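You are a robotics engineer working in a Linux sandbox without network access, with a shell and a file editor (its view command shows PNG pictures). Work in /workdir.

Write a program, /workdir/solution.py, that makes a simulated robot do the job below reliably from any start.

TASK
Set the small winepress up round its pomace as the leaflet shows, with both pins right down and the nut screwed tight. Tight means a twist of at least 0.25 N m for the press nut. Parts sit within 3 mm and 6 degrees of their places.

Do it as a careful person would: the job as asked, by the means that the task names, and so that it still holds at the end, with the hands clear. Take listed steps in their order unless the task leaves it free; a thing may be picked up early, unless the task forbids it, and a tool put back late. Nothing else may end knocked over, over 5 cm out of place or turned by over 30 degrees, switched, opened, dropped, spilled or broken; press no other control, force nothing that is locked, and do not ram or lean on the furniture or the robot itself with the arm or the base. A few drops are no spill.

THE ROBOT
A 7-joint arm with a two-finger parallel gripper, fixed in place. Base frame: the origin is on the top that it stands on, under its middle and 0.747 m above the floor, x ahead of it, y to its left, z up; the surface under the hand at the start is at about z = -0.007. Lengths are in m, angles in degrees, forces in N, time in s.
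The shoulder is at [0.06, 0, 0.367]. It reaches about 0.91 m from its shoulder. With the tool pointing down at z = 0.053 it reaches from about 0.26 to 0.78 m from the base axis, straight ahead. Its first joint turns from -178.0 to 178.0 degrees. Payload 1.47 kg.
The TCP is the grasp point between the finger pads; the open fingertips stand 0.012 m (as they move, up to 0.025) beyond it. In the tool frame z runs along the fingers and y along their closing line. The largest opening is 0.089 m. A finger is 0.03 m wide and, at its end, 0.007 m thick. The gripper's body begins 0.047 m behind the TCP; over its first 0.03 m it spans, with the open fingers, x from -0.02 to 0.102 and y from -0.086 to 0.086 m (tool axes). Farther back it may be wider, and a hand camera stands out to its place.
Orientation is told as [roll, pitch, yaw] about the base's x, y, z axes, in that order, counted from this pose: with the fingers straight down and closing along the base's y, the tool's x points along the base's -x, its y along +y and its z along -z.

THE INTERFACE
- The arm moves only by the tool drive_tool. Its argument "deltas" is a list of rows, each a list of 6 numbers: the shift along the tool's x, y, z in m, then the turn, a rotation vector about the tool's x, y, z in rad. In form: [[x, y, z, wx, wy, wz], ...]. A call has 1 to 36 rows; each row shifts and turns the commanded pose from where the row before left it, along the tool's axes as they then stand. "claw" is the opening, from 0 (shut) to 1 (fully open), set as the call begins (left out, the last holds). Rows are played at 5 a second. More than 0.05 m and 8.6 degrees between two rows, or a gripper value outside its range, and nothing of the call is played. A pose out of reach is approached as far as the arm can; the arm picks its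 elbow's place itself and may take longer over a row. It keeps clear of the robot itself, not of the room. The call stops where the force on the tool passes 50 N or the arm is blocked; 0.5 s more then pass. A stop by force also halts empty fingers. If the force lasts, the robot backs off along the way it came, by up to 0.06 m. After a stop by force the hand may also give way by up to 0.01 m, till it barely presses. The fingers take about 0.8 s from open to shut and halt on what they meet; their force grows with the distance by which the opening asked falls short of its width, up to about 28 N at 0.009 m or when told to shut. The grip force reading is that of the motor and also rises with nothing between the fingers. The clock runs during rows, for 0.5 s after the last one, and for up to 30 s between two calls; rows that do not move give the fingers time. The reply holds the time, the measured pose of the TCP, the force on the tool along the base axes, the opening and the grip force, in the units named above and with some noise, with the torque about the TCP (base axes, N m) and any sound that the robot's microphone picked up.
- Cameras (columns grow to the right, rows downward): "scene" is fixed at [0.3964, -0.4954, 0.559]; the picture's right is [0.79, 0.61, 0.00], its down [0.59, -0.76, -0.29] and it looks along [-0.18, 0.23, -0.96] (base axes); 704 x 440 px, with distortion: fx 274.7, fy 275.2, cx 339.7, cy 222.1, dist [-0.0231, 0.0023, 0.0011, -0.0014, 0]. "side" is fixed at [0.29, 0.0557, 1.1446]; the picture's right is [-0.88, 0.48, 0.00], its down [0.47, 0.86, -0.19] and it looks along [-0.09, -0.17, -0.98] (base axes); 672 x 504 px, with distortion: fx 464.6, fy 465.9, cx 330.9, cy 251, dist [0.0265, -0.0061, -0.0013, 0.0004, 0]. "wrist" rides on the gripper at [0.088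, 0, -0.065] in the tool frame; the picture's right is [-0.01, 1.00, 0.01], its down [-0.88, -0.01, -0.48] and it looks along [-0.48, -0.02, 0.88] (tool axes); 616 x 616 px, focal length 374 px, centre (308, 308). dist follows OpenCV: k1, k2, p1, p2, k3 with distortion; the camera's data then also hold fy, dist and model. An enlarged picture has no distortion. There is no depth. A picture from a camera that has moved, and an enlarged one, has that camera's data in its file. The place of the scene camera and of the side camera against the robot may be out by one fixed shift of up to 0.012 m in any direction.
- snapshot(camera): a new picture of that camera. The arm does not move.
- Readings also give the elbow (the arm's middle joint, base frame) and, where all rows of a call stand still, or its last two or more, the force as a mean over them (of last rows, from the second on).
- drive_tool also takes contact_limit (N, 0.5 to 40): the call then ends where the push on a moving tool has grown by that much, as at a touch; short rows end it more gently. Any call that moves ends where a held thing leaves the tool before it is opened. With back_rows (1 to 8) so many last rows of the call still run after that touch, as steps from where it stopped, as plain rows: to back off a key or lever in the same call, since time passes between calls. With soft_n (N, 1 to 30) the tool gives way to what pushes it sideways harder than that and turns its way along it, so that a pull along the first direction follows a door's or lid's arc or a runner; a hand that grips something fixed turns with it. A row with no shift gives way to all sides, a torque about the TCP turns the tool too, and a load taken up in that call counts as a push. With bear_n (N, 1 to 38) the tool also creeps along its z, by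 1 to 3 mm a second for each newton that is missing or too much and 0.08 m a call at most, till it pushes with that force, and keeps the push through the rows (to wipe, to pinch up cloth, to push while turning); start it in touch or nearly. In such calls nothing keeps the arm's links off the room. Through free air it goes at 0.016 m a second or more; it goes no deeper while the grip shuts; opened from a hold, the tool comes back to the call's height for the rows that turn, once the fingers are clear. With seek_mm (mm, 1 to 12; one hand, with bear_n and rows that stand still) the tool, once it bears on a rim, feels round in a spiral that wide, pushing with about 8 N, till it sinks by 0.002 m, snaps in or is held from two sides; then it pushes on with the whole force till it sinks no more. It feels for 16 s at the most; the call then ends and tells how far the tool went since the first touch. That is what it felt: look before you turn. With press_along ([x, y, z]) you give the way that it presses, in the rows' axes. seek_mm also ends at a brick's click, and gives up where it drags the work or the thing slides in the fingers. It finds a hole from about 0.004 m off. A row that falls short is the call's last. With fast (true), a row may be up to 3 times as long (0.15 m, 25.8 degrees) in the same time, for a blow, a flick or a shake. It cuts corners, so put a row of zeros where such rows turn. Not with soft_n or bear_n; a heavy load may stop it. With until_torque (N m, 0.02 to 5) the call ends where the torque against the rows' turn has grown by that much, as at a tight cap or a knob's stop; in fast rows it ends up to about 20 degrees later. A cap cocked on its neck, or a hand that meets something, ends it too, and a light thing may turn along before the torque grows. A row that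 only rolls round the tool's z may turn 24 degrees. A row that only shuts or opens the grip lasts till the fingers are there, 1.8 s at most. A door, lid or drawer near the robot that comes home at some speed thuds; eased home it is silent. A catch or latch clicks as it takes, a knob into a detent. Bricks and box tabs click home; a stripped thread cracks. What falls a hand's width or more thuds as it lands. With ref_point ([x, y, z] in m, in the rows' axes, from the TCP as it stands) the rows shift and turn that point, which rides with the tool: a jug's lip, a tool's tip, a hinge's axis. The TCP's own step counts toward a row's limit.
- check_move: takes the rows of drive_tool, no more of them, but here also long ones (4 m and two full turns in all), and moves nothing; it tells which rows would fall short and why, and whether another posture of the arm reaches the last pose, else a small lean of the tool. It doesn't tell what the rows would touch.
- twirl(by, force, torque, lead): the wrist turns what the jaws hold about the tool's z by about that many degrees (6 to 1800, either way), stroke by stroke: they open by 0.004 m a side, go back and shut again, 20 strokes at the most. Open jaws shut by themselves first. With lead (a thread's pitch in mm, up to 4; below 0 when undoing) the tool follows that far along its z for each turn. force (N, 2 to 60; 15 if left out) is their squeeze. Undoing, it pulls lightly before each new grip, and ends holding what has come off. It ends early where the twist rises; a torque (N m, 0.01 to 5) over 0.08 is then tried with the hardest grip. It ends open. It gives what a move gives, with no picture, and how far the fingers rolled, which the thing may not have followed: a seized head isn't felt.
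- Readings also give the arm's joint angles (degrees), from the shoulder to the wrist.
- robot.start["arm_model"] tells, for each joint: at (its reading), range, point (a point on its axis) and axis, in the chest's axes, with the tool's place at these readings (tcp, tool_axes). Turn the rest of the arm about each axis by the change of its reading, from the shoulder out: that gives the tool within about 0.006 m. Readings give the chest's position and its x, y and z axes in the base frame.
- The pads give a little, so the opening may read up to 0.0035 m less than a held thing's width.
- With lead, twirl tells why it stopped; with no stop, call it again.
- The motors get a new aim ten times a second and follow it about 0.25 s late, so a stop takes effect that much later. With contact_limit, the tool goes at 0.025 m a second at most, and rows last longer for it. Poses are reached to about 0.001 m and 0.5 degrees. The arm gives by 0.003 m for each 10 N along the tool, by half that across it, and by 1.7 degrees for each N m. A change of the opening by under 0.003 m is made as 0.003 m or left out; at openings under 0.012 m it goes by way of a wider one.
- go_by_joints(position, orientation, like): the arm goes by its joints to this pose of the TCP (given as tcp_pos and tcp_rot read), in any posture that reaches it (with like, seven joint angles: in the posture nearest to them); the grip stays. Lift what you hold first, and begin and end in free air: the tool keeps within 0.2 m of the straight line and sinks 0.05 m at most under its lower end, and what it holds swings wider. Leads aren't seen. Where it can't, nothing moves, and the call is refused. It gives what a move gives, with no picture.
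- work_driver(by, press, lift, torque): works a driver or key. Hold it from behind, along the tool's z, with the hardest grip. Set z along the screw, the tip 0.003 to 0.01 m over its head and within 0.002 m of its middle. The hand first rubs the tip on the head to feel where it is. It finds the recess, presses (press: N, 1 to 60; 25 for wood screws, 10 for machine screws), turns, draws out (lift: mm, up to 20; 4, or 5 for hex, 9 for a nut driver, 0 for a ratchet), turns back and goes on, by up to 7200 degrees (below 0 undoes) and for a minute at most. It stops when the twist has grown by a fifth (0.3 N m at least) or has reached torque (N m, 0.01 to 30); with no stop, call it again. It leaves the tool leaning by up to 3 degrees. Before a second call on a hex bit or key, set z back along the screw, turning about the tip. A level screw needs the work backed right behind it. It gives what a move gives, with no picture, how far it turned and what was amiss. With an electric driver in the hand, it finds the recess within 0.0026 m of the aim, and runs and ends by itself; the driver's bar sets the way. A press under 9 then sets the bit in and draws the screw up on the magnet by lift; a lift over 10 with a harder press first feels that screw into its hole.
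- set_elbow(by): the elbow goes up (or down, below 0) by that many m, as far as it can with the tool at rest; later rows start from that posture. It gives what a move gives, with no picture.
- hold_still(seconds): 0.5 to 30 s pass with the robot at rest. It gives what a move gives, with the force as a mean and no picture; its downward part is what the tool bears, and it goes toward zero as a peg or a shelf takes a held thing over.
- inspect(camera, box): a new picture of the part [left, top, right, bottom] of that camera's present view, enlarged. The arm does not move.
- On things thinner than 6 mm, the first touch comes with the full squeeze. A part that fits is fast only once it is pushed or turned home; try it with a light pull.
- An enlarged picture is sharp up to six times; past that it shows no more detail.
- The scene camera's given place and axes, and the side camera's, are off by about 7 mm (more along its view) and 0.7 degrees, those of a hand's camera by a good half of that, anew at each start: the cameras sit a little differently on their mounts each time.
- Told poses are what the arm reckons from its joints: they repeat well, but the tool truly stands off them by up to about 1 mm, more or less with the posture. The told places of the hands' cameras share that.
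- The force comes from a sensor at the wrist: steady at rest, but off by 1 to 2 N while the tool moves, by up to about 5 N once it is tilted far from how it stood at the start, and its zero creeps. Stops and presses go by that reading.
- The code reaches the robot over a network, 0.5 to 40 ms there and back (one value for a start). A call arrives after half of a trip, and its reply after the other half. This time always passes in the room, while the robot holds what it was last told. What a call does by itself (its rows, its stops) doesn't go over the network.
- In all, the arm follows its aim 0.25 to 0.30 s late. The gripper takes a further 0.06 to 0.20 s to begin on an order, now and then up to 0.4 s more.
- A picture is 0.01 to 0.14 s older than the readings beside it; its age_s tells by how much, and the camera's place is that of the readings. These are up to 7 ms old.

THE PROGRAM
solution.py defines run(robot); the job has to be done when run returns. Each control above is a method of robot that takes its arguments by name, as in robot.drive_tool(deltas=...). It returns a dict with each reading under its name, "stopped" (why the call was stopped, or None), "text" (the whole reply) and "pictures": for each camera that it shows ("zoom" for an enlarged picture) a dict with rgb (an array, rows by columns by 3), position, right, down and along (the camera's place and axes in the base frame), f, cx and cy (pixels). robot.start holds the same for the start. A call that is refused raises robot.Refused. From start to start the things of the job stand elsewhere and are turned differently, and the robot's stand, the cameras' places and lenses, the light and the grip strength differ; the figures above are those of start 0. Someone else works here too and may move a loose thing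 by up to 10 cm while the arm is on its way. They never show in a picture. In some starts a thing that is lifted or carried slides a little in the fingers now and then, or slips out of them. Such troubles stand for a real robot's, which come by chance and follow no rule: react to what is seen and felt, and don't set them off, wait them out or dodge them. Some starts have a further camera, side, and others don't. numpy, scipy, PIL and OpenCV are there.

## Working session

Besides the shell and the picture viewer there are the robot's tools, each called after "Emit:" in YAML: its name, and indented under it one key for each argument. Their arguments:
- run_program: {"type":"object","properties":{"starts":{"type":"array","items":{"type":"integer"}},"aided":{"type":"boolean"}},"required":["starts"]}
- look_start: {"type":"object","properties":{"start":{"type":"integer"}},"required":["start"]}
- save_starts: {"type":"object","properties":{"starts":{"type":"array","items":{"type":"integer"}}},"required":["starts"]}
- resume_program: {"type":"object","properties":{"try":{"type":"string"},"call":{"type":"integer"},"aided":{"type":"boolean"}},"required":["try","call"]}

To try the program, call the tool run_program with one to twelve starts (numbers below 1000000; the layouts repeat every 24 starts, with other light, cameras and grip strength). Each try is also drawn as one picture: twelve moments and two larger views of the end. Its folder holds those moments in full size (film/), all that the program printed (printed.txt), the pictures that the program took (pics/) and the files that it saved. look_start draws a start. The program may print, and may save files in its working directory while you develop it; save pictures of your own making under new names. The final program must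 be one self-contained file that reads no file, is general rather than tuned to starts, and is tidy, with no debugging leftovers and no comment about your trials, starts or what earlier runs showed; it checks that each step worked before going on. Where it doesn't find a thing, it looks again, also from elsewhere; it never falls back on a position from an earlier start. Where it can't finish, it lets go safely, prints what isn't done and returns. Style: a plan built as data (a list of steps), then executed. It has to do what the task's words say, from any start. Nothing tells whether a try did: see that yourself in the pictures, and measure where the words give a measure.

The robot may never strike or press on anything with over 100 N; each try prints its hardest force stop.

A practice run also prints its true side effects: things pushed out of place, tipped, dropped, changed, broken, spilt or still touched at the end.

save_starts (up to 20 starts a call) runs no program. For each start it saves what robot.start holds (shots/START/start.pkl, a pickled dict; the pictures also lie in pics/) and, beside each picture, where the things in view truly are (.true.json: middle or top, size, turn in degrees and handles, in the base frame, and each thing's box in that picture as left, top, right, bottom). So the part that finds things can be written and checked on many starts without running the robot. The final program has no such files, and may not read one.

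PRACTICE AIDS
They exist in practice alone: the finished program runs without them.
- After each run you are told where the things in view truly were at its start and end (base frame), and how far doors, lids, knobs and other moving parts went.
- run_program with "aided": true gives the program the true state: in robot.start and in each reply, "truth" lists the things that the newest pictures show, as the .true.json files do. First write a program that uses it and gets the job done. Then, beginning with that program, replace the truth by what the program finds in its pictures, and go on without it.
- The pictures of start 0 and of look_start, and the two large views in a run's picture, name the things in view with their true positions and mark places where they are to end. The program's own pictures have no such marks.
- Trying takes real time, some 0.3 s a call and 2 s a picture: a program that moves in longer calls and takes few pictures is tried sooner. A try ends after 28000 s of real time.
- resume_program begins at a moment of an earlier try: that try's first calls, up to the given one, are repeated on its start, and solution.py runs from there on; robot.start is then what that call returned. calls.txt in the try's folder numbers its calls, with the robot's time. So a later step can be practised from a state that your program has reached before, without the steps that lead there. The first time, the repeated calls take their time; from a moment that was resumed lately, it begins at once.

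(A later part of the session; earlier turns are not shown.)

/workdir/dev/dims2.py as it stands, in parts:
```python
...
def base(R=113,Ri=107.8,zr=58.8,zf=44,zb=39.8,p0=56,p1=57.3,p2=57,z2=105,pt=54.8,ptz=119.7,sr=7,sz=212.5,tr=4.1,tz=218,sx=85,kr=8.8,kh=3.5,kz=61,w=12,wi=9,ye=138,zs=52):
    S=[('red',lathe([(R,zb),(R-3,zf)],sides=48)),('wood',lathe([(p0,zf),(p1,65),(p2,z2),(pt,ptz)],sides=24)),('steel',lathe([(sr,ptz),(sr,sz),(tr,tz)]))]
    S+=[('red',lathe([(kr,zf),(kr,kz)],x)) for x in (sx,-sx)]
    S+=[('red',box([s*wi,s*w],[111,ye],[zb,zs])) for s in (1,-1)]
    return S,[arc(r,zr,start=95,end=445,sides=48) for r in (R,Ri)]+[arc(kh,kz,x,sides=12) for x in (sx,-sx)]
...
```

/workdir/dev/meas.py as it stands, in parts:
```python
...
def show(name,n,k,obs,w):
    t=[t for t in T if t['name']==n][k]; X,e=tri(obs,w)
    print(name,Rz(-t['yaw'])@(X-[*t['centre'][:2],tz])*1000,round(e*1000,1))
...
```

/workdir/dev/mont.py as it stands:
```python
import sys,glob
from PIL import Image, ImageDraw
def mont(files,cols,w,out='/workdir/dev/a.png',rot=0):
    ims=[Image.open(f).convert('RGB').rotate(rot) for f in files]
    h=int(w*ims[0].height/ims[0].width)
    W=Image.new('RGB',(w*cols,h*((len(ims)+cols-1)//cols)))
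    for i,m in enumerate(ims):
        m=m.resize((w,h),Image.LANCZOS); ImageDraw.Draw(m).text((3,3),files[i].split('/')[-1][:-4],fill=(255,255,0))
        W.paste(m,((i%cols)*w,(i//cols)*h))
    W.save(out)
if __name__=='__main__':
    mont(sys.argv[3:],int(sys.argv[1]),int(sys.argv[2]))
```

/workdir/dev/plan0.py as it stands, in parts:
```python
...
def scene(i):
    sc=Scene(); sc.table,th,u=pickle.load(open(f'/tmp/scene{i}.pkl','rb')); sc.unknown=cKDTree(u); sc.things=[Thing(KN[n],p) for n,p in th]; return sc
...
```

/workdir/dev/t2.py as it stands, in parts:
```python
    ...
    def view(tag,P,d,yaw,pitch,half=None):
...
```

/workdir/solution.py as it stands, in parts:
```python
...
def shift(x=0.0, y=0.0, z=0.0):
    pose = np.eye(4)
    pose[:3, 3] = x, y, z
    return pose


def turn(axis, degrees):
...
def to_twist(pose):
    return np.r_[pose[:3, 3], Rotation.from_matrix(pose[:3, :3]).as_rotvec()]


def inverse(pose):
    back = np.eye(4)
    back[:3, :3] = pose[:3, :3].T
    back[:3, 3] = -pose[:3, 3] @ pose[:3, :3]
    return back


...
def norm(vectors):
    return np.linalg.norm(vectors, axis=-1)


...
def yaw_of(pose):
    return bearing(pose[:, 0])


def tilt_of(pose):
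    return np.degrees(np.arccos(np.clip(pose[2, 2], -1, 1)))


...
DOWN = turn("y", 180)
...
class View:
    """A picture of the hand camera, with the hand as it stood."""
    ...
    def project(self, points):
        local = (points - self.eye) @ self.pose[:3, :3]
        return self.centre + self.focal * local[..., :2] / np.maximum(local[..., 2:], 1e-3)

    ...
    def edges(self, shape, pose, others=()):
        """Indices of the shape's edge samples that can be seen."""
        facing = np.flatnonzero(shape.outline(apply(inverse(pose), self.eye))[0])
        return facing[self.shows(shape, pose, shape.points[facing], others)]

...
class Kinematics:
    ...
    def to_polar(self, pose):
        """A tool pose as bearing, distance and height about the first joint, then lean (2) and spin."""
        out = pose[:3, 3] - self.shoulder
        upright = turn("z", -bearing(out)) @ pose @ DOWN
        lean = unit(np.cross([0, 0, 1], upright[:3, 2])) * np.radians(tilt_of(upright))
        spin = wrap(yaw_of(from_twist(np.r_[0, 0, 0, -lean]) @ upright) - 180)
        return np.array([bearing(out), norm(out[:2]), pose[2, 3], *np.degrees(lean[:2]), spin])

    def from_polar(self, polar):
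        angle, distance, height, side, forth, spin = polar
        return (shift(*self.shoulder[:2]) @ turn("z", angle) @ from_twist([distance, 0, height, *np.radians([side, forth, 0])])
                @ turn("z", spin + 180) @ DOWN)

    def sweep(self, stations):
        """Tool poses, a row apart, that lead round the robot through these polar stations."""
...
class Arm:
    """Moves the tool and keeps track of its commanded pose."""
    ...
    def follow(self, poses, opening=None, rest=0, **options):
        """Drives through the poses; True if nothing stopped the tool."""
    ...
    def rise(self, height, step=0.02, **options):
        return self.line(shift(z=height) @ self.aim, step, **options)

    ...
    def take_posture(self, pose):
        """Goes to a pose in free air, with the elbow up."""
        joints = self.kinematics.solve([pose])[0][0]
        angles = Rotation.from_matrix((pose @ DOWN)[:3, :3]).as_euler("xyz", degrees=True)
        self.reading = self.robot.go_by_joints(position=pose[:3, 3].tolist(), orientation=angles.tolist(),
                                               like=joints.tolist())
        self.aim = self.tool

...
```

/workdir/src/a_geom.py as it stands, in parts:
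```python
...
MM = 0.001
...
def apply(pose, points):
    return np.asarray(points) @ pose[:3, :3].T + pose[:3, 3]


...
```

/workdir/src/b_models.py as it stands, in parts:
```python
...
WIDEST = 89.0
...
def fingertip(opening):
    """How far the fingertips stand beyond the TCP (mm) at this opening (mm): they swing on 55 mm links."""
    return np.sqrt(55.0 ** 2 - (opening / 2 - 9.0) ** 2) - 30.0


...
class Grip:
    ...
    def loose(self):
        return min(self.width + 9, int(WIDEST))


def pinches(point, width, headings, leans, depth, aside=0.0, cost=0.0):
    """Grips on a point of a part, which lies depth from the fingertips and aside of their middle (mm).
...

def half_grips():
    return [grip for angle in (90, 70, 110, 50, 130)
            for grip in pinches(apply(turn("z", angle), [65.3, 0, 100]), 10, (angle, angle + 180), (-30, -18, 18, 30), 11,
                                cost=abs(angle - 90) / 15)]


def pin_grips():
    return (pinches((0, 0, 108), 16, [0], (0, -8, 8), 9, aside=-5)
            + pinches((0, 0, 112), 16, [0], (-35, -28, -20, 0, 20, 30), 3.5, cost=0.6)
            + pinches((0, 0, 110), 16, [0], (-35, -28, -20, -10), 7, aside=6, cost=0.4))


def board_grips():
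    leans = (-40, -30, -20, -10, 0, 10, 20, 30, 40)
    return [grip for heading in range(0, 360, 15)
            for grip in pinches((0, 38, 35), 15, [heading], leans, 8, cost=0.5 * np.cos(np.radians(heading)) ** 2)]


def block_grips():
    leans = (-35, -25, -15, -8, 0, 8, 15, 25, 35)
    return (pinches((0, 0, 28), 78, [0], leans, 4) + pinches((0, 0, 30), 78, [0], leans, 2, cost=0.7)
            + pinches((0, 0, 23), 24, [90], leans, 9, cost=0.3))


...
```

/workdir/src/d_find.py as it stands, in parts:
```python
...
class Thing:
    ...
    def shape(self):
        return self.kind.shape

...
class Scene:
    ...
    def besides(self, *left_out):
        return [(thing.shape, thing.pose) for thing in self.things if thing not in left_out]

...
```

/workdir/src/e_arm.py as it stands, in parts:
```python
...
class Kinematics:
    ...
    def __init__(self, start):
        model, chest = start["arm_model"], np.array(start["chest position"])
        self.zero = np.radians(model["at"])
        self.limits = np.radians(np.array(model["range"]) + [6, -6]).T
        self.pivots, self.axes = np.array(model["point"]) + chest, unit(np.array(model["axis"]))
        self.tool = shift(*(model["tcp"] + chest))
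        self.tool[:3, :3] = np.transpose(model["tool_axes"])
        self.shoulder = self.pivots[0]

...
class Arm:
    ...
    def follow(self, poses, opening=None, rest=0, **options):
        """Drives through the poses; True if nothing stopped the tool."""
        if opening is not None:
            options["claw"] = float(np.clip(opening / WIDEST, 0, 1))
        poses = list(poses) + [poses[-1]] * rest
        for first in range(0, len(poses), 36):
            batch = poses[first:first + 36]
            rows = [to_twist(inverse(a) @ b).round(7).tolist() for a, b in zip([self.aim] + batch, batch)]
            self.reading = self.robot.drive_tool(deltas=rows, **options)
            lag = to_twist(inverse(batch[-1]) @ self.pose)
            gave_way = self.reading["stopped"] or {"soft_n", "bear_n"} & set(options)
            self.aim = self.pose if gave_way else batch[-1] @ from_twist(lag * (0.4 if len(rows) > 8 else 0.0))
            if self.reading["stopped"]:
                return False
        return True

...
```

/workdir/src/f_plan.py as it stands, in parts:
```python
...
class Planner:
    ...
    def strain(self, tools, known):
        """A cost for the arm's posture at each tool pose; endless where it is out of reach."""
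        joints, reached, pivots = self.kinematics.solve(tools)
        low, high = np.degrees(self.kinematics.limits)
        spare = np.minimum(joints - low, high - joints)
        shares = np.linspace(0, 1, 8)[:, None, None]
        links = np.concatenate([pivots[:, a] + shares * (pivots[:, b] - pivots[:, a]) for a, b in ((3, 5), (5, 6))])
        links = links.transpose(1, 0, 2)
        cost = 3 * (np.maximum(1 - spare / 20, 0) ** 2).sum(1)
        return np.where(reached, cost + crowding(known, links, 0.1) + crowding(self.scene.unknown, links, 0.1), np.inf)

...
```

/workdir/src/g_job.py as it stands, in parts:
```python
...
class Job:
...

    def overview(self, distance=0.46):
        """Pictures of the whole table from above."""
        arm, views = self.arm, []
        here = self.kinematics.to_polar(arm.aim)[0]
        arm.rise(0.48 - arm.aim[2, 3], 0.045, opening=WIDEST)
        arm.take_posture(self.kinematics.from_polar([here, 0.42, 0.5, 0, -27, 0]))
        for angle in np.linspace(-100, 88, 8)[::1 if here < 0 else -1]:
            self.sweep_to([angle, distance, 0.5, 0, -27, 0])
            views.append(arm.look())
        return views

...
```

```bash
cd /workdir && cat > dev/t6.py <<'EOF'

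def run(robot):
    arm=Arm(robot); K=arm.kinematics; L=open('log.txt','w')
    np.set_printoptions(suppress=True,precision=3,linewidth=170)
    def log(*a): print(*a,file=L,flush=True)
    def st(tag): log(tag,round(arm.reading['t'],1),K.to_polar(arm.pose),arm.reading['joint angles'],arm.reading['stopped'])
    arm.rise(0.45-arm.aim[2,3],0.045)
    p=K.to_polar(arm.aim)
    arm.take_posture(K.from_polar([p[0],0.42,0.5,0,-27,0]))
    go=lambda s:arm.follow(K.sweep([K.to_polar(arm.aim),np.array(s)]),24)
    go([-90,.3,.4,0,0,0]); arm.take_posture(arm.aim); st('top')
    go([-90,.3,.17,0,0,0]); st('low')
    P=[K.from_polar([-90,r,.17,0,0,0]) for r in np.arange(.29,.115,-.01)]
    log(robot.check_move(deltas=[to_twist(inverse(a)@b).tolist() for a,b in zip([arm.aim]+P,P)])['text'])
    for r in (.25,.23,.21,.19,.17,.15):
        go([-90,r,.17,0,0,0]); st(r); log('   ',arm.reading['text'][:300].replace('\n',' | '))
    robot.snapshot(camera='scene')
    go([-90,.3,.17,0,0,0]); st('back')
    for z in (.25,.36):
      go([-90,.3,z,60,0,0]); arm.take_posture(arm.aim); st('std')
      pose=arm.aim; ang=Rotation.from_matrix((pose @ turn("y", 180))[:3, :3]).as_euler("xyz", degrees=True).tolist()
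      for like in ([-90,0,0,130,-160,-50,100],):
        try:
            arm.reading=robot.go_by_joints(position=pose[:3,3].tolist(),orientation=ang,like=like); arm.aim=arm.pose; st('flip'); log('   ',arm.reading['text'][:300].replace('\n',' | '))
        except robot.Refused as e: log('refused',e); continue
        robot.snapshot(camera='scene')
        for r in (.25,.19,.15):
            go([-90,r,.17,60,0,0]); st(r)
        robot.snapshot(camera='scene')
        go([-90,.3,z,60,0,0]); st('up')
        try: arm.take_posture(arm.aim); st('std again')
        except robot.Refused as e: log('refused',e)
EOF
cat src/[a-e]_*.py dev/t6.py > solution.py
```

```text
(no output)
```

Emit:
run_program:
  starts: [2]
  aided: true

```text
start 2: the program ran to its end; ended at 53 s after 34 calls; force stops 0; side effects: none; picture: runs/013_start2/film.png
truly, at the start (base frame, m): press base middle [0.342, -0.197, 0.104], turned -78.0 degrees; cage half middle [0.414, 0.146, 0.05], turned 158.0 degrees; cage half middle [0.444, -0.43, 0.05], turned 86.0 degrees; locking pin middle [0.308, -0.58, 0.059], turned -67.0 degrees; locking pin middle [0.354, -0.56, 0.059], turned -51.0 degrees; half-moon board middle [0.277, -0.002, 0.017], turned -161.0 degrees; press block middle [0.316, 0.286, 0.012], turned -61.0 degrees; half-moon board middle [0.101, -0.456, 0.017], turned 44.0 degrees; press block middle [0.438, 0.289, 0.012], turned -118.0 degrees; pressure plate middle [0.317, -0.427, 0.009], turned -109.0 degrees; press nut middle [0.472, 0.04, 0.01], turned 8.0 degrees; leaflet middle [0.621, -0.255, 0.127], turned -92.0 degrees
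truly, at the end (base frame, m): press base middle [0.342, -0.197, 0.104], turned -78.0 degrees; cage half middle [0.414, 0.146, 0.05], turned 158.0 degrees; cage half middle [0.444, -0.43, 0.05], turned 86.0 degrees; locking pin middle [0.308, -0.58, 0.059], turned -67.0 degrees; locking pin middle [0.354, -0.56, 0.059], turned -51.0 degrees; half-moon board middle [0.277, -0.002, 0.017], turned -161.0 degrees; press block middle [0.316, 0.286, 0.012], turned -61.0 degrees; half-moon board middle [0.101, -0.456, 0.017], turned 44.0 degrees; press block middle [0.438, 0.289, 0.012], turned -118.0 degrees; pressure plate middle [0.317, -0.427, 0.009], turned -109.0 degrees; press nut middle [0.472, 0.04, 0.01], turned 8.0 degrees
```

```bash
cd /workdir && cat runs/013_start2/log.txt | cut -c1-420; python3 dev/mont.py 3 640 $(ls runs/013_start2/pics/*scene.png | tail -n +2)
```

```text
top 9.8 [-90.038   0.299   0.4     0.038   0.     -0.2  ] [-86.8, -35.6, -2.3, 136.5, -1.6, 79.1, 1.6] None
low 11.6 [-90.     0.3    0.17  -0.1    0.2    0.2 ] [-85.8, -15.1, -4.7, 162.4, -2.0, 32.8, 1.5] None
would fall short: row 11, 12, 13, 14, 15, 16, 17, 18 (row 11: joint 4 at its end (1 is at the shoulder); short by 0.01 m and 0.0 degrees; another posture of the arm reaches the last pose)
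0.25 12.5 [-89.931   0.25    0.17   -0.169  -0.1     0.2  ] [-88.0, -27.2, -2.6, 172.1, -1.8, 35.1, 1.2] None
    t: 12.5 | tcp_pos: [0.0603, -0.2495, 0.1695] | tcp_rot: [-0.2, 0.1, 89.9] | contact_force: [0.0, -0.3, 0.2] | ft_torque: [0.06, 0.0, 0.0] | opening: 0.0239 | finger_force: 0.1 | joint angles: [-88.0, -27.2, -2.6, 172.1, -1.8, 35.1, 1.2] | elbow: [0.0549, 0.087, 0.6518] | joints allow a turn about the tool's z of: [21
0.23 13.3 [-89.95   0.23   0.17  -0.15  -0.1    0.2 ] [-88.1, -33.0, -2.6, 175.6, -2.1, 37.3, 1.4] None
    t: 13.3 | tcp_pos: [0.0602, -0.2303, 0.1695] | tcp_rot: [-0.2, 0.1, 89.9] | contact_force: [0.0, -0.2, -0.1] | ft_torque: [0.03, 0.0, -0.01] | opening: 0.0239 | finger_force: 0.0 | joint angles: [-88.1, -33.0, -2.6, 175.6, -2.1, 37.3, 1.4] | elbow: [0.0542, 0.1161, 0.6409] | joints allow a turn about the tool's z of:
0.21 14.0 [-89.891   0.21    0.169  -0.209  -0.1     0.2  ] [-89.5, -40.1, -0.8, 179.3, -0.5, 40.7, 0.4] None
    t: 14.0 | tcp_pos: [0.0604, -0.2099, 0.1692] | tcp_rot: [-0.2, 0.1, 89.9] | contact_force: [0.0, -0.1, -0.1] | ft_torque: [0.01, 0.0, -0.01] | opening: 0.0239 | finger_force: 0.0 | joint angles: [-89.5, -40.1, -0.8, 179.3, -0.5, 40.7, 0.4] | elbow: [0.058, 0.1479, 0.6251] | joints allow a turn about the tool's z of: 
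0.19 14.8 [-89.799   0.2     0.17   -0.301  -0.1     0.2  ] [-89.4, -44.4, -0.8, 181.2, -0.6, 43.1, 0.5] None
    t: 14.8 | tcp_pos: [0.0607, -0.1998, 0.1699] | tcp_rot: [-0.2, 0.1, 89.9] | contact_force: [-0.1, -0.2, 0.1] | ft_torque: [0.03, -0.01, 0.0] | opening: 0.0239 | finger_force: 0.1 | joint angles: [-89.4, -44.4, -0.8, 181.2, -0.6, 43.1, 0.5] | elbow: [0.0581, 0.167, 0.6131] | out of reach, approached as far as the arm 
0.17 15.6 [-89.828   0.2     0.17   -0.272   0.      0.2  ] [-89.4, -44.3, -0.9, 181.1, -0.6, 43.2, 0.5] None
    t: 15.6 | tcp_pos: [0.0606, -0.2, 0.17] | tcp_rot: [-0.2, 0.0, 89.9] | contact_force: [-0.2, -0.2, 0.0] | ft_torque: [0.02, -0.03, 0.0] | opening: 0.0239 | finger_force: 0.0 | joint angles: [-89.4, -44.3, -0.9, 181.1, -0.6, 43.2, 0.5] | elbow: [0.0579, 0.1668, 0.6141] | out of reach, approached as far as the arm can:
0.15 16.3 [-89.828   0.2     0.17   -0.272   0.      0.2  ] [-89.4, -44.3, -0.9, 181.1, -0.6, 43.2, 0.5] None
    t: 16.3 | tcp_pos: [0.0606, -0.1999, 0.1699] | tcp_rot: [-0.2, 0.0, 89.9] | contact_force: [-0.1, -0.2, 0.1] | ft_torque: [0.03, -0.02, 0.0] | opening: 0.0239 | finger_force: 0.1 | joint angles: [-89.4, -44.3, -0.9, 181.1, -0.6, 43.2, 0.5] | elbow: [0.0579, 0.1668, 0.6141] | out of reach, approached as far as the arm
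back 17.7 [-89.951   0.351   0.169  -0.149   0.2     0.1  ] [-87.4, -5.1, -2.7, 152.6, -0.2, 32.7, 0.3] None
std 20.9 [-89.962   0.3     0.249  59.662  -0.2    -0.   ] [-87.1, -28.2, -3.0, 157.0, -1.6, 51.1, -58.5] None
flip 25.6 [-89.943   0.3     0.249  59.643  -0.2    -0.1  ] [-36.7, 3.6, -55.4, 128.1, -175.9, -49.8, 115.6] None
    t: 25.6 | tcp_pos: [0.0603, -0.2996, 0.249] | tcp_rot: [0.1, 0.2, 149.7] | contact_force: [-0.1, 0.2, -0.1] | ft_torque: [-0.04, -0.02, 0.0] | opening: 0.0239 | finger_force: 0.1 | joint angles: [-36.7, 3.6, -55.4, 128.1, -175.9, -49.8, 115.6] | elbow: [0.0729, -0.063, 0.658] | chest position: [-0.0, 0.0001, 0.367] | c
0.25 26.8 [-90.092   0.249   0.17   59.892   0.1     0.1  ] [-38.0, 5.6, -55.2, 142.7, -171.8, -34.5, 110.4] None
0.19 28.1 [-90.     0.19   0.17  59.9    0.1   -0.  ] [26.7, 14.1, -125.6, 155.5, -159.7, -34.5, 93.5] None
0.15 28.9 [-89.886   0.15    0.171  59.786   0.     -0.   ] [34.0, 23.3, -137.8, 164.2, -153.5, -36.5, 82.1] None
up 30.5 [-89.943   0.3     0.25   59.843   0.1     0.2  ] [-12.9, 17.6, -88.4, 128.8, -157.9, -53.1, 95.1] None
std again 34.8 [-90.     0.3    0.25  60.    -0.1   -0.1 ] [-87.3, -28.3, -2.7, 156.9, -1.6, 51.2, -58.7] None
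std 36.8 [-90.095   0.3     0.36   60.095   0.2     0.2  ] [-87.2, -35.0, -2.3, 142.5, -1.4, 72.6, -58.7] None
flip 42.6 [-90.114   0.301   0.36   60.314   0.     -0.   ] [-140.0, -6.6, 45.9, 116.4, -175.0, -68.3, 113.6] None
    t: 42.6 | tcp_pos: [0.0594, -0.3004, 0.3602] | tcp_rot: [0.0, 0.0, 150.2] | contact_force: [0.1, 0.1, 0.0] | ft_torque: [-0.03, 0.01, 0.0] | opening: 0.0239 | finger_force: 0.0 | joint angles: [-140.0, -6.6, 45.9, 116.4, -175.0, -68.3, 113.6] | elbow: [0.0821, -0.0309, 0.662] | chest position: [-0.0, 0.0001, 0.367] | c
0.25 44.3 [-90.023   0.255   0.2    59.723   0.1     0.1  ] [-176.6, -2.4, 85.0, 140.3, -176.4, -40.1, 116.0] None
0.19 45.3 [-89.941   0.195   0.2    59.641   0.1    -0.   ] [-151.8, -20.3, 50.3, 153.7, -156.7, -42.0, 89.3] None
0.15 46.5 [-89.704   0.155   0.2    59.504   0.1    -0.2  ] [-140.6, -27.5, 36.9, 161.5, -156.4, -43.4, 85.8] None
up 48.5 [-90.132   0.305   0.391  59.932   0.1    -0.   ] [-152.6, -8.4, 56.1, 111.4, -172.8, -73.4, 111.3] None
std again 53.0 [-89.981   0.3     0.36   59.781   0.2    -0.1  ] [-87.1, -35.3, -2.2, 143.0, -1.6, 72.4, -58.2] None
```

View /workdir/runs/013_start2/film.png

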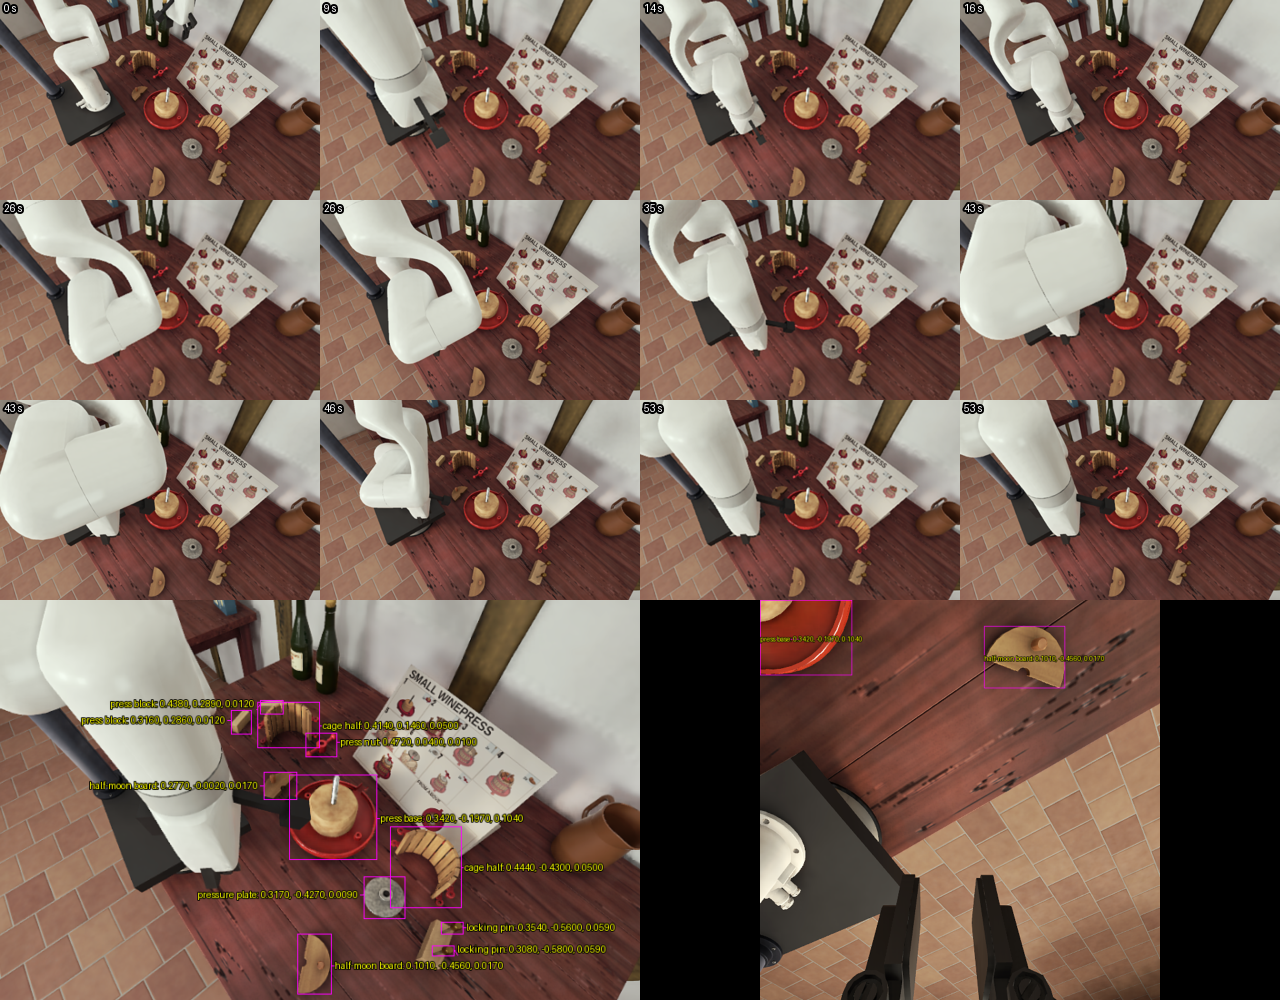

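```bash
cd /workdir
python3 - <<'EOF'
s=open('src/e_arm.py').read()
s=s.replace('''np.array(model["range"]) + [6, -6]).T''','''np.array(model["range"]) + np.outer([6, 6, 6, 1.5, 6, 6, 6], [1, -1])).T''')
s=s.replace('''            gave_way = self.reading["stopped"] or {"soft_n", "bear_n"} & set(options)
''','''            stopped = self.reading["stopped"] or "out of reach" in self.reading["text"]
            gave_way = stopped or {"soft_n", "bear_n"} & set(options)
''').replace('''            if self.reading["stopped"]:
                return False''','''            if stopped:
                return False''')
open('src/e_arm.py','w').write(s)
s=open('src/f_plan.py').read()
s=s.replace("spare / 20, 0)","spare / [20, 20, 20, 5, 20, 20, 25], 0)")
open('src/f_plan.py','w').write(s)
EOF
cat > dev/q.py <<'EOF'
__name__='x'
exec(open('/workdir/dev/plan0.py').read())
# inner contact of the pad with the staves
for lean in (0,12,18,25,30):
  for z,depth,aside in ((100,11,0),(103,6,0),(104,4,0)):
    g=pinches([0,66.1,z],8,[90],[lean],depth,aside)[0]
    pad=apply(g.tool,np.array([[x,0,zz] for x in np.linspace(-16,16,33) for zz in np.linspace(fingertip(8)-40,fingertip(8),41)])*MM)*1000
    pad=pad[pad[:,2]<=110]
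    print(lean,z,depth,pad.min(0),pad.max(0))
EOF
python3 dev/q.py
```

```text
0 100 11 [-0.  50.1 89. ] [  0.   82.1 109. ]
0 103 6 [-0.  50.1 97. ] [  0.   82.1 110. ]
0 104 4 [ -0.   50.1 100. ] [  0.   82.1 110. ]
12 100 11 [-0.   48.16 85.91] [  0.    84.45 109.99]
12 103 6 [-0.  49.2 93.8] [  0.    83.83 109.99]
12 104 4 [-0.   49.62 96.76] [  0.    83.62 109.99]
18 100 11 [-0.   47.48 84.59] [  0.    85.95 109.94]
18 103 6 [-0.   49.03 92.35] [  0.    85.03 109.99]
18 104 4 [-0.   49.65 95.25] [  0.    84.72 109.99]
25 100 11 [-0.   46.95 83.27] [  0.    88.21 109.97]
25 103 6 [-0.   49.06 90.8 ] [  0.    86.94 109.95]
25 104 4 [-0.   49.91 93.61] [  0.    86.52 109.98]
30 100 11 [-0.   46.74 82.47] [  0.    89.96 109.99]
30 103 6 [-0.   49.24 89.8 ] [  0.    88.46 109.99]
30 104 4 [-0.   50.24 92.54] [  0.    87.96 110.  ]
```

```bash
cd /workdir && python3 - <<'EOF'
s=open('src/b_models.py').read()
a=s.index('def half_grips'); b=s.index('def pin_grips')
s=s[:a]+'''def half_grips():
    return [grip for angle in range(30, 151, 20)
            for grip in pinches(apply(turn("z", angle), [65.3, 0, 101]), 12, (angle - 90, angle + 90),
                                (-35, -26, -18, 18, 26, 35), 10, cost=abs(angle - 90) / 15)]


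'''+s[b:]
a=s.index('def board_grips'); b=s.index('def block_grips')
s=s[:a]+'''def board_grips():
    leans = (-40, -30, -20, -10, 0, 10, 20, 30, 40)
    return [grip for heading in range(0, 360, 15) for z, depth, cost in ((36, 7, 0.0), (40, 2, 1.5))
            for grip in pinches((0, 38, z), 15, [heading], leans, depth, cost=cost)]


'''+s[b:]
s=s.replace("return min(self.width + 9, int(WIDEST))","return min(self.width + 8, int(WIDEST))")
open('src/b_models.py','w').write(s)
EOF
export OMP_NUM_THREADS=1 OPENBLAS_NUM_THREADS=1; (python3 dev/plan0.py $(seq 0 11) >/tmp/p0 & python3 dev/plan0.py $(seq 12 23) >/tmp/p1; wait); cat /tmp/p0 /tmp/p1
```

```text
cage half [4.01 1.79 0.91 0.91 1.79 4.01 4.01 1.79 0.91 0.91 1.79 4.01 4.07 1.88 0.91 0.99 1.88 4.07 4.07 1.88 0.99 0.91 1.88 4.07 4.1  1.83 0.91 0.86 1.88 3.79 3.79 1.88 0.86
 0.91 1.83 4.1  4.1  1.88 0.91 0.86 1.67 4.01 4.01 1.67 0.86]
pin [0. 0. 0. 0. 0. 0. 0. 0. 0. 0. 0. 0. 0.]
board [0.06 0.   0.   0.   0.   0.   0.   0.   0.01 0.   0.   0.   0.   0.   0.   0.   0.   0.   0.07 0.   0.   0.   0.   0.   0.   0.   0.09 0.   0.   0.   0.   0.   0.
 0.   0.   0.   0.01 0.   0.   0.   0.   0.   0.   0.   0.04]
block [0.   0.   0.   0.   0.   0.   0.   0.   0.   0.   0.   0.   0.   0.   0.   0.   0.   0.   0.91 0.91 0.26 0.02 0.   0.02 0.26 0.91 0.91]
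plate [0.   1.03 0.98 1.17 0.11 0.   0.   0.15 1.88]
nut [0.07 0.13 0.07 0.07 0.07 0.07 0.07 0.07 1.57 1.09 0.31 0.05 0.05 0.32 1.2  2.81 0.97 0.3  0.05 0.05 0.29 1.11]
 0  2.7/-35/12    2.7/ 35/12    0.1/ -0/16    0.2/ -8/16    2.7/ 10/15    4.8/ 10/15    0.8/ 15/78    0.8/-15/78    0.0/ -0/31    0.0/ -0/31   6.3
 1  2.7/ 35/12    5.9/ 18/12    0.3/  8/16    2.0/ 20/16    5.6/ 40/15      NONE        0.8/ 15/78    2.0/  8/78    0.1/  8/31    0.0/ -0/31   6.8
 2  2.7/-35/12    5.9/-35/12    0.1/  0/16    0.2/ -8/16    0.2/ 10/15    5.3/ 30/15    0.8/ 15/78    4.4/-15/78    0.0/  0/31    0.0/  0/31   6.0
 3  2.7/ 35/12    3.9/-35/12    0.3/  8/16    0.6/  8/16    0.2/ 10/15    4.2/ 10/15    0.8/ 15/78    1.4/ 15/78    0.5/ 15/31   15.5/ 15/31*  6.0
 4  2.7/ 35/12    4.9/-26/12    0.1/  0/16    1.2/ 20/16    5.1/ -0/15      NONE        0.8/-15/78    3.3/-25/78    0.1/  8/31    2.3/  0/31   6.0
 5  2.7/ 35/12    2.8/ 26/12    0.1/  0/16    0.2/ -8/16    0.2/ 10/15      NONE        0.8/ 15/78    1.1/ -8/78    1.0/ 25/31    0.0/  0/31   5.1
 6  2.7/ 35/12    3.5/ 18/12    2.3/ 30/16    8.5/-35/16    1.0/ -0/15    4.4/ 10/15    0.8/ 15/78    0.8/ 15/78    0.0/ -0/31   17.0/ 35/31*  6.4
 7  2.7/ 35/12    4.2/ 35/12    0.5/  8/16    1.7/ 20/16    0.2/ 10/15    6.6/ 40/15    1.7/ 25/78   13.1/ 35/78    0.4/ 15/31    9.4/ -0/31   4.6
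 8  2.7/ 35/12    2.8/ 26/12    0.1/  0/16    2.2/-28/16    0.8/-10/15   17.5/ -0/15*   0.8/ 15/78   11.6/  0/78    0.1/  8/31   16.1/ 15/31*  7.4
 9  2.7/ 35/12    3.5/ 18/12    1.9/-28/16    2.6/-35/16    5.0/ 10/15    5.6/ 40/15    0.8/ 15/78    2.3/ 15/78    0.0/ -0/31    0.0/ -0/31   5.4
10  2.7/-35/12    2.7/ 35/12    1.2/-20/16    1.2/-20/16    2.8/ -0/15    7.1/ 40/15    0.8/ 15/78    0.8/-15/78    0.0/  0/31    0.0/  0/31   5.5
11  2.7/ 35/12    2.7/ 35/12    1.2/-20/16    1.2/-20/16    0.2/ 10/15    1.4/-10/15    0.8/ 15/78    0.8/-15/78    0.0/ -0/31    6.5/ -0/31   5.3
12  2.7/ 35/12    2.8/-26/12    2.0/ 30/16    3.0/ 30/16    0.2/-10/15    4.9/ 30/15    0.8/ 15/78    0.8/ 15/78    0.0/  0/31   16.8/ 25/31*  6.0
13  2.7/ 26/12    2.7/ 35/12    0.3/  8/16    2.1/ 30/16    0.2/ 10/15    9.9/ 10/15    3.4/ 25/78   11.1/  8/78    0.4/ 15/31   16.0/ 25/31*  5.1
14  2.7/ 26/12    4.5/ 18/12    2.6/-35/16    1.8/-28/16    0.2/ 10/15    1.0/ 10/15    0.8/ 15/78    0.8/ 15/78    0.0/ -0/31    0.0/ -0/31   4.1
15  2.7/ 26/12    3.0/ 35/12    0.1/  0/16    2.2/ 30/16    0.9/ 10/15    6.5/ 10/15    0.8/ 15/78    5.9/  8/78    0.2/  8/31    2.5/  0/31   5.4
16  2.7/ 26/12    4.1/ 26/12    0.1/ -0/16    0.4/ -8/16    0.3/ 10/15      NONE        0.8/ 15/78    1.3/ 15/78    0.0/ -0/31    0.0/ -0/31   4.7
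17  2.7/-35/12    2.7/ 35/12    1.2/ 20/16    5.0/ 30/16    0.2/ 10/15      NONE        0.8/ 15/78    5.1/ 15/78    0.0/ -0/31    0.0/ -0/31   5.5
18  2.7/ 26/12    2.8/ 26/12    0.6/ -8/16    0.1/  0/16    0.4/ 10/15      NONE        1.3/ 15/78    0.8/ 15/78    0.0/ -0/31   15.4/ 15/31*  5.5
19  2.7/ 35/12    2.7/ 35/12    1.2/ 20/16    3.1/ 30/16    0.2/ 10/15      NONE        0.8/ 15/78    0.9/-15/78    0.0/ -0/31    5.6/ -0/31   5.9
20  2.7/ 35/12    2.7/ 35/12    1.5/ -8/16    0.3/  8/16    0.2/-10/15    3.8/-10/15    2.5/ -0/78    0.8/ 15/78    1.1/ 25/31   15.6/ 15/31*  5.7
21  2.7/ 35/12    2.7/ 35/12    0.6/ -8/16    0.1/ -0/16    0.2/ 10/15    4.0/ 10/15    1.3/ 15/78    0.8/-15/78    0.5/ 15/31    0.0/  0/31   6.1
22  2.7/ 26/12    3.5/-18/12    0.1/ -0/16    0.1/  0/16    0.2/ 10/15    3.6/ 30/15    0.8/-15/78    0.8/ 15/78    0.0/ -0/31      NONE       5.1
23  2.7/-35/12    3.3/-35/12    0.1/ -0/16    0.2/  0/16    5.6/ 30/15    9.0/ 40/15    0.8/-15/78    0.8/ 15/78    0.3/  8/31    0.3/ -0/31   6.4
```

```bash
cd /workdir && cat > dev/trace.py <<'EOF'


# ======================= development tracing (not part of the final file)
import pickle, time, traceback, os
np.set_printoptions(suppress=True, precision=1, linewidth=200, floatmode='fixed')
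_L = open('log.txt', 'w'); _S = dict(job=None, n=0, truth=[], k=0, step=None)
def log(*a): print(*a, file=_L, flush=True)
def _tw(p):
    t = to_twist(p); return np.r_[t[:3] * 1000, np.degrees(t[3:])]
def _rel(p):
    j = _S['job']; q = inverse(j.base.pose) @ p if j and j.base else p
    return np.r_[q[:3, 3] * 1000, yaw_of(q), np.degrees(q[:2, 2])]
_KNOWN = ('t:', 'tcp_', 'contact_force', 'ft_torque', 'opening', 'finger_force', 'joint angles', 'elbow', 'joints allow', 'chest', 'mean force', 'truth')
class _Robot:
    def __init__(s, r): s.r = r; s.start = r.start; s.Refused = r.Refused
    def __getattr__(s, name):
        f = getattr(s.r, name)
        def call(**kw):
            _S['n'] += 1
            try: r = f(**kw)
            except s.r.Refused as e: log(f"  #{_S['n']} {name} REFUSED {e}"); raise
            if 'truth' in r and name in ('snapshot', 'inspect'): _S['truth'] = r['truth']
            if name in ('snapshot', 'inspect'): _S['pic'] = _S['n']; return r
            extra = ' | '.join(l for l in r['text'].split('\n') if not l.startswith(_KNOWN))
            if name == 'check_move':
                if 'every row' not in extra: log(f"  #{_S['n']} check: {extra}")
                return r
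            p = shift(*r['tcp_pos']); p[:3, :3] = Rotation.from_euler('xyz', r['tcp_rot'], degrees=True).as_matrix(); p = p @ turn('y', 180)
            j = _S['job']; o = {k: (round(v, 2) if isinstance(v, float) else v) for k, v in kw.items() if k not in ('deltas', 'position', 'orientation', 'like')}
            w = ('H', _rel(p @ j.held.local)) if j and j.held and j.held.holder is j.arm else ('T', _rel(p @ DOWN))
            log(f"  #{_S['n']} {r['t']:.1f} {name[:2]}{len(kw.get('deltas', []))} {o or ''} {w[0]}{w[1]} F{r['contact_force']} Mz{r['ft_torque'][2]} o{r['opening']*1000:.1f} g{r['finger_force']:.0f} J{[round(a) for a in r['joint angles']]} {extra[:260]}")
            return r
        return call
def _overlay(view, shape, pose, others, tag):
    im = np.ascontiguousarray(view.rgb[:, :, ::-1]); k = 1232 / im.shape[1]
    im = cv2.resize(im, None, fx=k, fy=k, interpolation=cv2.INTER_CUBIC)
    for u in (view.project(apply(pose, shape.points[view.edges(shape, pose, others)])) + .5) * k - .5:
        cv2.circle(im, (int(u[0] * 16), int(u[1] * 16)), 20, (0, 255, 0), -1, cv2.LINE_AA, 4)
    cv2.imwrite(f"m{_S['pic']:03d}_{tag}.jpg", im)
_init = Job.__init__
def _ji(s, robot): _init(s, robot); _S['job'] = s
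Job.__init__ = _ji
_lk = likeness
def likeness(shape, pose, views, others=()):
    v = _lk(shape, pose, views, others); _S['last'] = (v, pose); return v
def _truth(thing):
    c = apply(thing.pose, thing.shape.middle)
    T = [t for t in _S['truth'] if t['name'].endswith(thing.kind.name)]
    if not T: return ''
    t = min(T, key=lambda t: norm(c - t['centre']))
    return f"err{(c - t['centre']) * 1000} yaw{(yaw_of(thing.pose) - t['yaw'] + 90) % 180 - 90:.1f} tilt {tilt_of(thing.pose):.1f}/{t['tilt']}"
_me = Job.measure
def _measure(s, thing, views, *a, **k):
    before = thing.pose; ok = _me(s, thing, views, *a, **k); v, pose = _S['last']
    if ok: pose = thing.pose
    fr = s.arm.pose @ s.grip.anchor if thing.holder is s.arm else before
    log(f"  pic{_S['pic']} {thing.kind.name}{' (held)' if thing.holder is s.arm else ''} ok={ok} like={v:.2f} d={_tw(inverse(fr) @ pose @ inverse(before) @ fr)} at{_rel(pose)} {_truth(thing)}")
    if thing is not s.base or not ok: _overlay(views[-1], thing.shape, pose, s.scene.besides(thing), thing.kind.name.replace(' ', ''))
    pickle.dump(dict(kind=thing.kind.name, before=before, after=pose, held=thing.holder is s.arm, anchor=s.grip.anchor if s.grip else None, mount=s.arm.mount, truth=_S['truth'],
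        views=[(getattr(w, 'number', 0), w.tool, w.opening) for w in views], others=[(t.kind.name, t.pose) for t in s.scene.things if t is not thing]), _M); _M.flush()
    return ok
_M = open('measures.pkl', 'wb')
Job.measure = _measure
_vi = View.__init__
def _view(s, *a): _vi(s, *a); s.number = _S.get('pic', 0)
View.__init__ = _view
def _wrap(cls, name, show=lambda r: ''):
    f = getattr(cls, name)
    def g(s, *a, **k):
        t0 = time.process_time()
        if cls is Job: log(f"{name} {[getattr(x, 'name', None) or getattr(getattr(x, 'kind', None), 'name', '') for x in a]} (next call {_S['n'] + 1})")
        if name == 'fetch': _save(s)
        try: r = f(s, *a, **k)
        except Trouble as e: log(f"!! {name}: {e}"); raise
        if cls is not Job: log(f"  {name} {show(r)} cpu {time.process_time() - t0:.1f}")
        return r
    setattr(cls, name, g)
def _save(s):
    T = s.scene.things
    pickle.dump(dict(table=s.scene.table, unknown=s.scene.unknown.data.astype(np.float16), mount=s.arm.mount, aim=s.arm.aim,
        things=[(t.kind.name, t.local, T.index(t.holder) if t.holder in T else None) for t in T]), open(f"state{_S['n']}.pkl", 'wb'))
for _n in ('fetch', 'park', 'take', 'let_go', 'verify', 'survey', 'recover', 'relocate', 'overview'):
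    if hasattr(Job, _n): _wrap(Job, _n)
_wrap(Planner, 'choose', lambda r: f"cost {r[-1]:.1f}" + ('' if r[0] is None else f" w{r[0].width} pick{_S['job'].kinematics.to_polar(r[1] @ r[0].tool) * [1, 1000, 1000, 1, 1, 1]} put{_S['job'].kinematics.to_polar(r[2][-1] @ r[0].tool) * [1, 1000, 1000, 1, 1, 1]}"))
_wrap(Planner, 'route', lambda r: str([len(l) for l in r]) + ' z' + str([round(l[-1][2, 3] * 1000) for l in r if l]))
_run = run
def run(robot):
    try: _run(_Robot(robot))
    except Exception as e:
        log(traceback.format_exc()); print('ERR', repr(e))
    log('cpu', time.process_time())
EOF
cat > dev/build.sh <<'EOF'
#!/bin/bash
# build.sh [extra dev files...]
cd /workdir; cat src/*.py "$@" > solution.py; python3 -m py_compile solution.py && rm -rf __pycache__
EOF
chmod +x dev/build.sh; dev/build.sh dev/trace.py; head -12 runs/013_start2/calls.txt
```

```text
1 1.1 s drive_tool
2 4.5 s go_by_joints
3 9.0 s drive_tool
4 9.8 s go_by_joints
5 11.6 s drive_tool
6 11.6 s check_move
7 12.5 s drive_tool
8 13.3 s drive_tool
9 14.0 s drive_tool
10 14.8 s drive_tool
11 15.6 s drive_tool
12 16.3 s drive_tool
```

Emit:
run_program:
  starts: [0,14,21]
  aided: true

```text
start 0: the program ran to its end; ended at 137 s after 90 calls; force stops 0; side effects: none; picture: runs/014_start0/film.png
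truly, at the start (base frame, m): press base middle [0.287, -0.289, 0.102], turned -113.0 degrees; cage half middle [0.396, -0.005, 0.048], turned -97.0 degrees; cage half middle [0.296, -0.518, 0.048], turned 80.0 degrees; locking pin middle [0.208, -0.658, 0.058], turned -140.0 degrees; locking pin middle [0.241, -0.696, 0.058], turned -141.0 degrees; half-moon board middle [0.278, -0.067, 0.016], turned -95.0 degrees; press block middle [0.509, 0.072, 0.01], turned 16.0 degrees; half-moon board middle [0.26, 0.059, 0.016], turned 158.0 degrees; press block middle [0.301, 0.266, 0.01], turned 32.0 degrees; pressure plate middle [-0.004, -0.359, 0.007], turned 171.0 degrees; press nut middle [0.056, -0.479, 0.008], turned -6.0 degrees; pin block middle [0.225, -0.678, 0.013], turned -50.0 degrees; leaflet middle [0.519, -0.356, 0.126], turned -95.0 degrees
truly, at the end (base frame, m): press base middle [0.287, -0.289, 0.102], turned -113.0 degrees; cage half middle [0.31, -0.3, 0.093], turned 61.0 degrees; cage half middle [0.247, -0.273, 0.093], turned -114.0 degrees; locking pin middle [0.242, -0.363, 0.188], turned -38.0 degrees; locking pin middle [0.241, -0.696, 0.058], turned -141.0 degrees; half-moon board middle [0.278, -0.067, 0.016], turned -95.0 degrees; press block middle [0.509, 0.072, 0.01], turned 16.0 degrees; half-moon board middle [0.26, 0.059, 0.016], turned 158.0 degrees; press block middle [0.301, 0.266, 0.01], turned 32.0 degrees; pressure plate middle [-0.004, -0.359, 0.007], turned 171.0 degrees; press nut middle [0.056, -0.479, 0.008], turned -6.0 degrees; leaflet middle [0.519, -0.356, 0.126], turned -95.0 degrees; pin block middle [0.225, -0.678, 0.013], turned -50.0 degrees
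ERR Trouble('the pin does not sit in its place')

start 14: the program ran to its end; ended at 60 s after 35 calls; force stops 0; side effects: sp cage0 is still touched; picture: runs/014_start14/film.png
truly, at the start (base frame, m): press base middle [0.316, -0.363, 0.099], turned -93.0 degrees; cage half middle [0.401, -0.043, 0.045], turned 164.0 degrees; cage half middle [0.411, -0.577, 0.045], turned 103.0 degrees; locking pin middle [0.326, -0.796, 0.055], turned -61.0 degrees; locking pin middle [0.372, -0.771, 0.055], turned -22.0 degrees; half-moon board middle [0.09, -0.231, 0.013], turned -52.0 degrees; press block middle [0.511, 0.06, 0.007], turned -43.0 degrees; half-moon board middle [0.308, 0.189, 0.013], turned 120.0 degrees; press block middle [0.326, 0.058, 0.007], turned -82.0 degrees; pressure plate middle [0.238, -0.606, 0.004], turned 92.0 degrees; press nut middle [0.075, -0.626, 0.005], turned -90.0 degrees; leaflet middle [0.614, -0.353, 0.123], turned -95.0 degrees; apple juice bottle middle [0.634, 0.114, 0.145], turned -121.0 degrees
truly, at the end (base frame, m): press base middle [0.316, -0.363, 0.099], turned -93.0 degrees; cage half middle [0.401, -0.044, 0.071], turned 164.0 degrees; cage half middle [0.411, -0.577, 0.045], turned 103.0 degrees; locking pin middle [0.326, -0.796, 0.055], turned -61.0 degrees; locking pin middle [0.372, -0.771, 0.055], turned -22.0 degrees; half-moon board middle [0.09, -0.231, 0.013], turned -52.0 degrees; press block middle [0.511, 0.06, 0.007], turned -43.0 degrees; half-moon board middle [0.308, 0.189, 0.013], turned 120.0 degrees; press block middle [0.326, 0.058, 0.007], turned -82.0 degrees; pressure plate middle [0.238, -0.606, 0.004], turned 92.0 degrees; press nut middle [0.075,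 -0.626, 0.005], turned -90.0 degrees; apple juice bottle middle [0.634, 0.114, 0.145], turned -121.0 degrees; leaflet middle [0.614, -0.353, 0.123], turned -95.0 degrees; apple juice bottle middle [0.678, 0.288, 0.145], turned -73.0 degrees
ERR Trouble('the cage half is not in the fingers as it was')

start 21: the program ran to its end; ended at 73 s after 39 calls; force stops 0; side effects: sp cage0 is still touched; picture: runs/014_start21/film.png
truly, at the start (base frame, m): press base middle [0.355, 0.073, 0.099], turned -98.0 degrees; cage half middle [0.455, 0.298, 0.045], turned -67.0 degrees; cage half middle [0.402, -0.221, 0.045], turned 98.0 degrees; locking pin middle [0.292, -0.43, 0.055], turned -37.0 degrees; locking pin middle [0.333, -0.402, 0.055], turned -36.0 degrees; half-moon board middle [0.322, 0.255, 0.013], turned 169.0 degrees; press block middle [0.358, 0.395, 0.007], turned -96.0 degrees; half-moon board middle [0.217, -0.194, 0.013], turned -97.0 degrees; press block middle [0.388, 0.485, 0.007], turned 51.0 degrees; pressure plate middle [0.063, -0.216, 0.004], turned 9.0 degrees; press nut middle [0.202, 0.333, 0.005], turned 40.0 degrees; leaflet middle [0.659, -0.068, 0.123], turned -113.0 degrees
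truly, at the end (base frame, m): press base middle [0.355, 0.073, 0.099], turned -98.0 degrees; cage half middle [0.394, 0.066, 0.131], turned 84.0 degrees; cage half middle [0.402, -0.221, 0.045], turned 98.0 degrees; locking pin middle [0.292, -0.43, 0.055], turned -37.0 degrees; locking pin middle [0.333, -0.402, 0.055], turned -36.0 degrees; half-moon board middle [0.322, 0.255, 0.013], turned 169.0 degrees; press block middle [0.358, 0.395, 0.007], turned -96.0 degrees; half-moon board middle [0.217, -0.194, 0.013], turned -97.0 degrees; press block middle [0.388, 0.485, 0.007], turned 51.0 degrees; pressure plate middle [0.063, -0.216, 0.004], turned 9.0 degrees; press nut middle [0.202, 0.333, 0.005], turned 40.0 degrees; leaflet middle [0.659, -0.068, 0.123], turned -113.0 degrees
ERR Trouble('the cage half is not in the fingers as it was')
```

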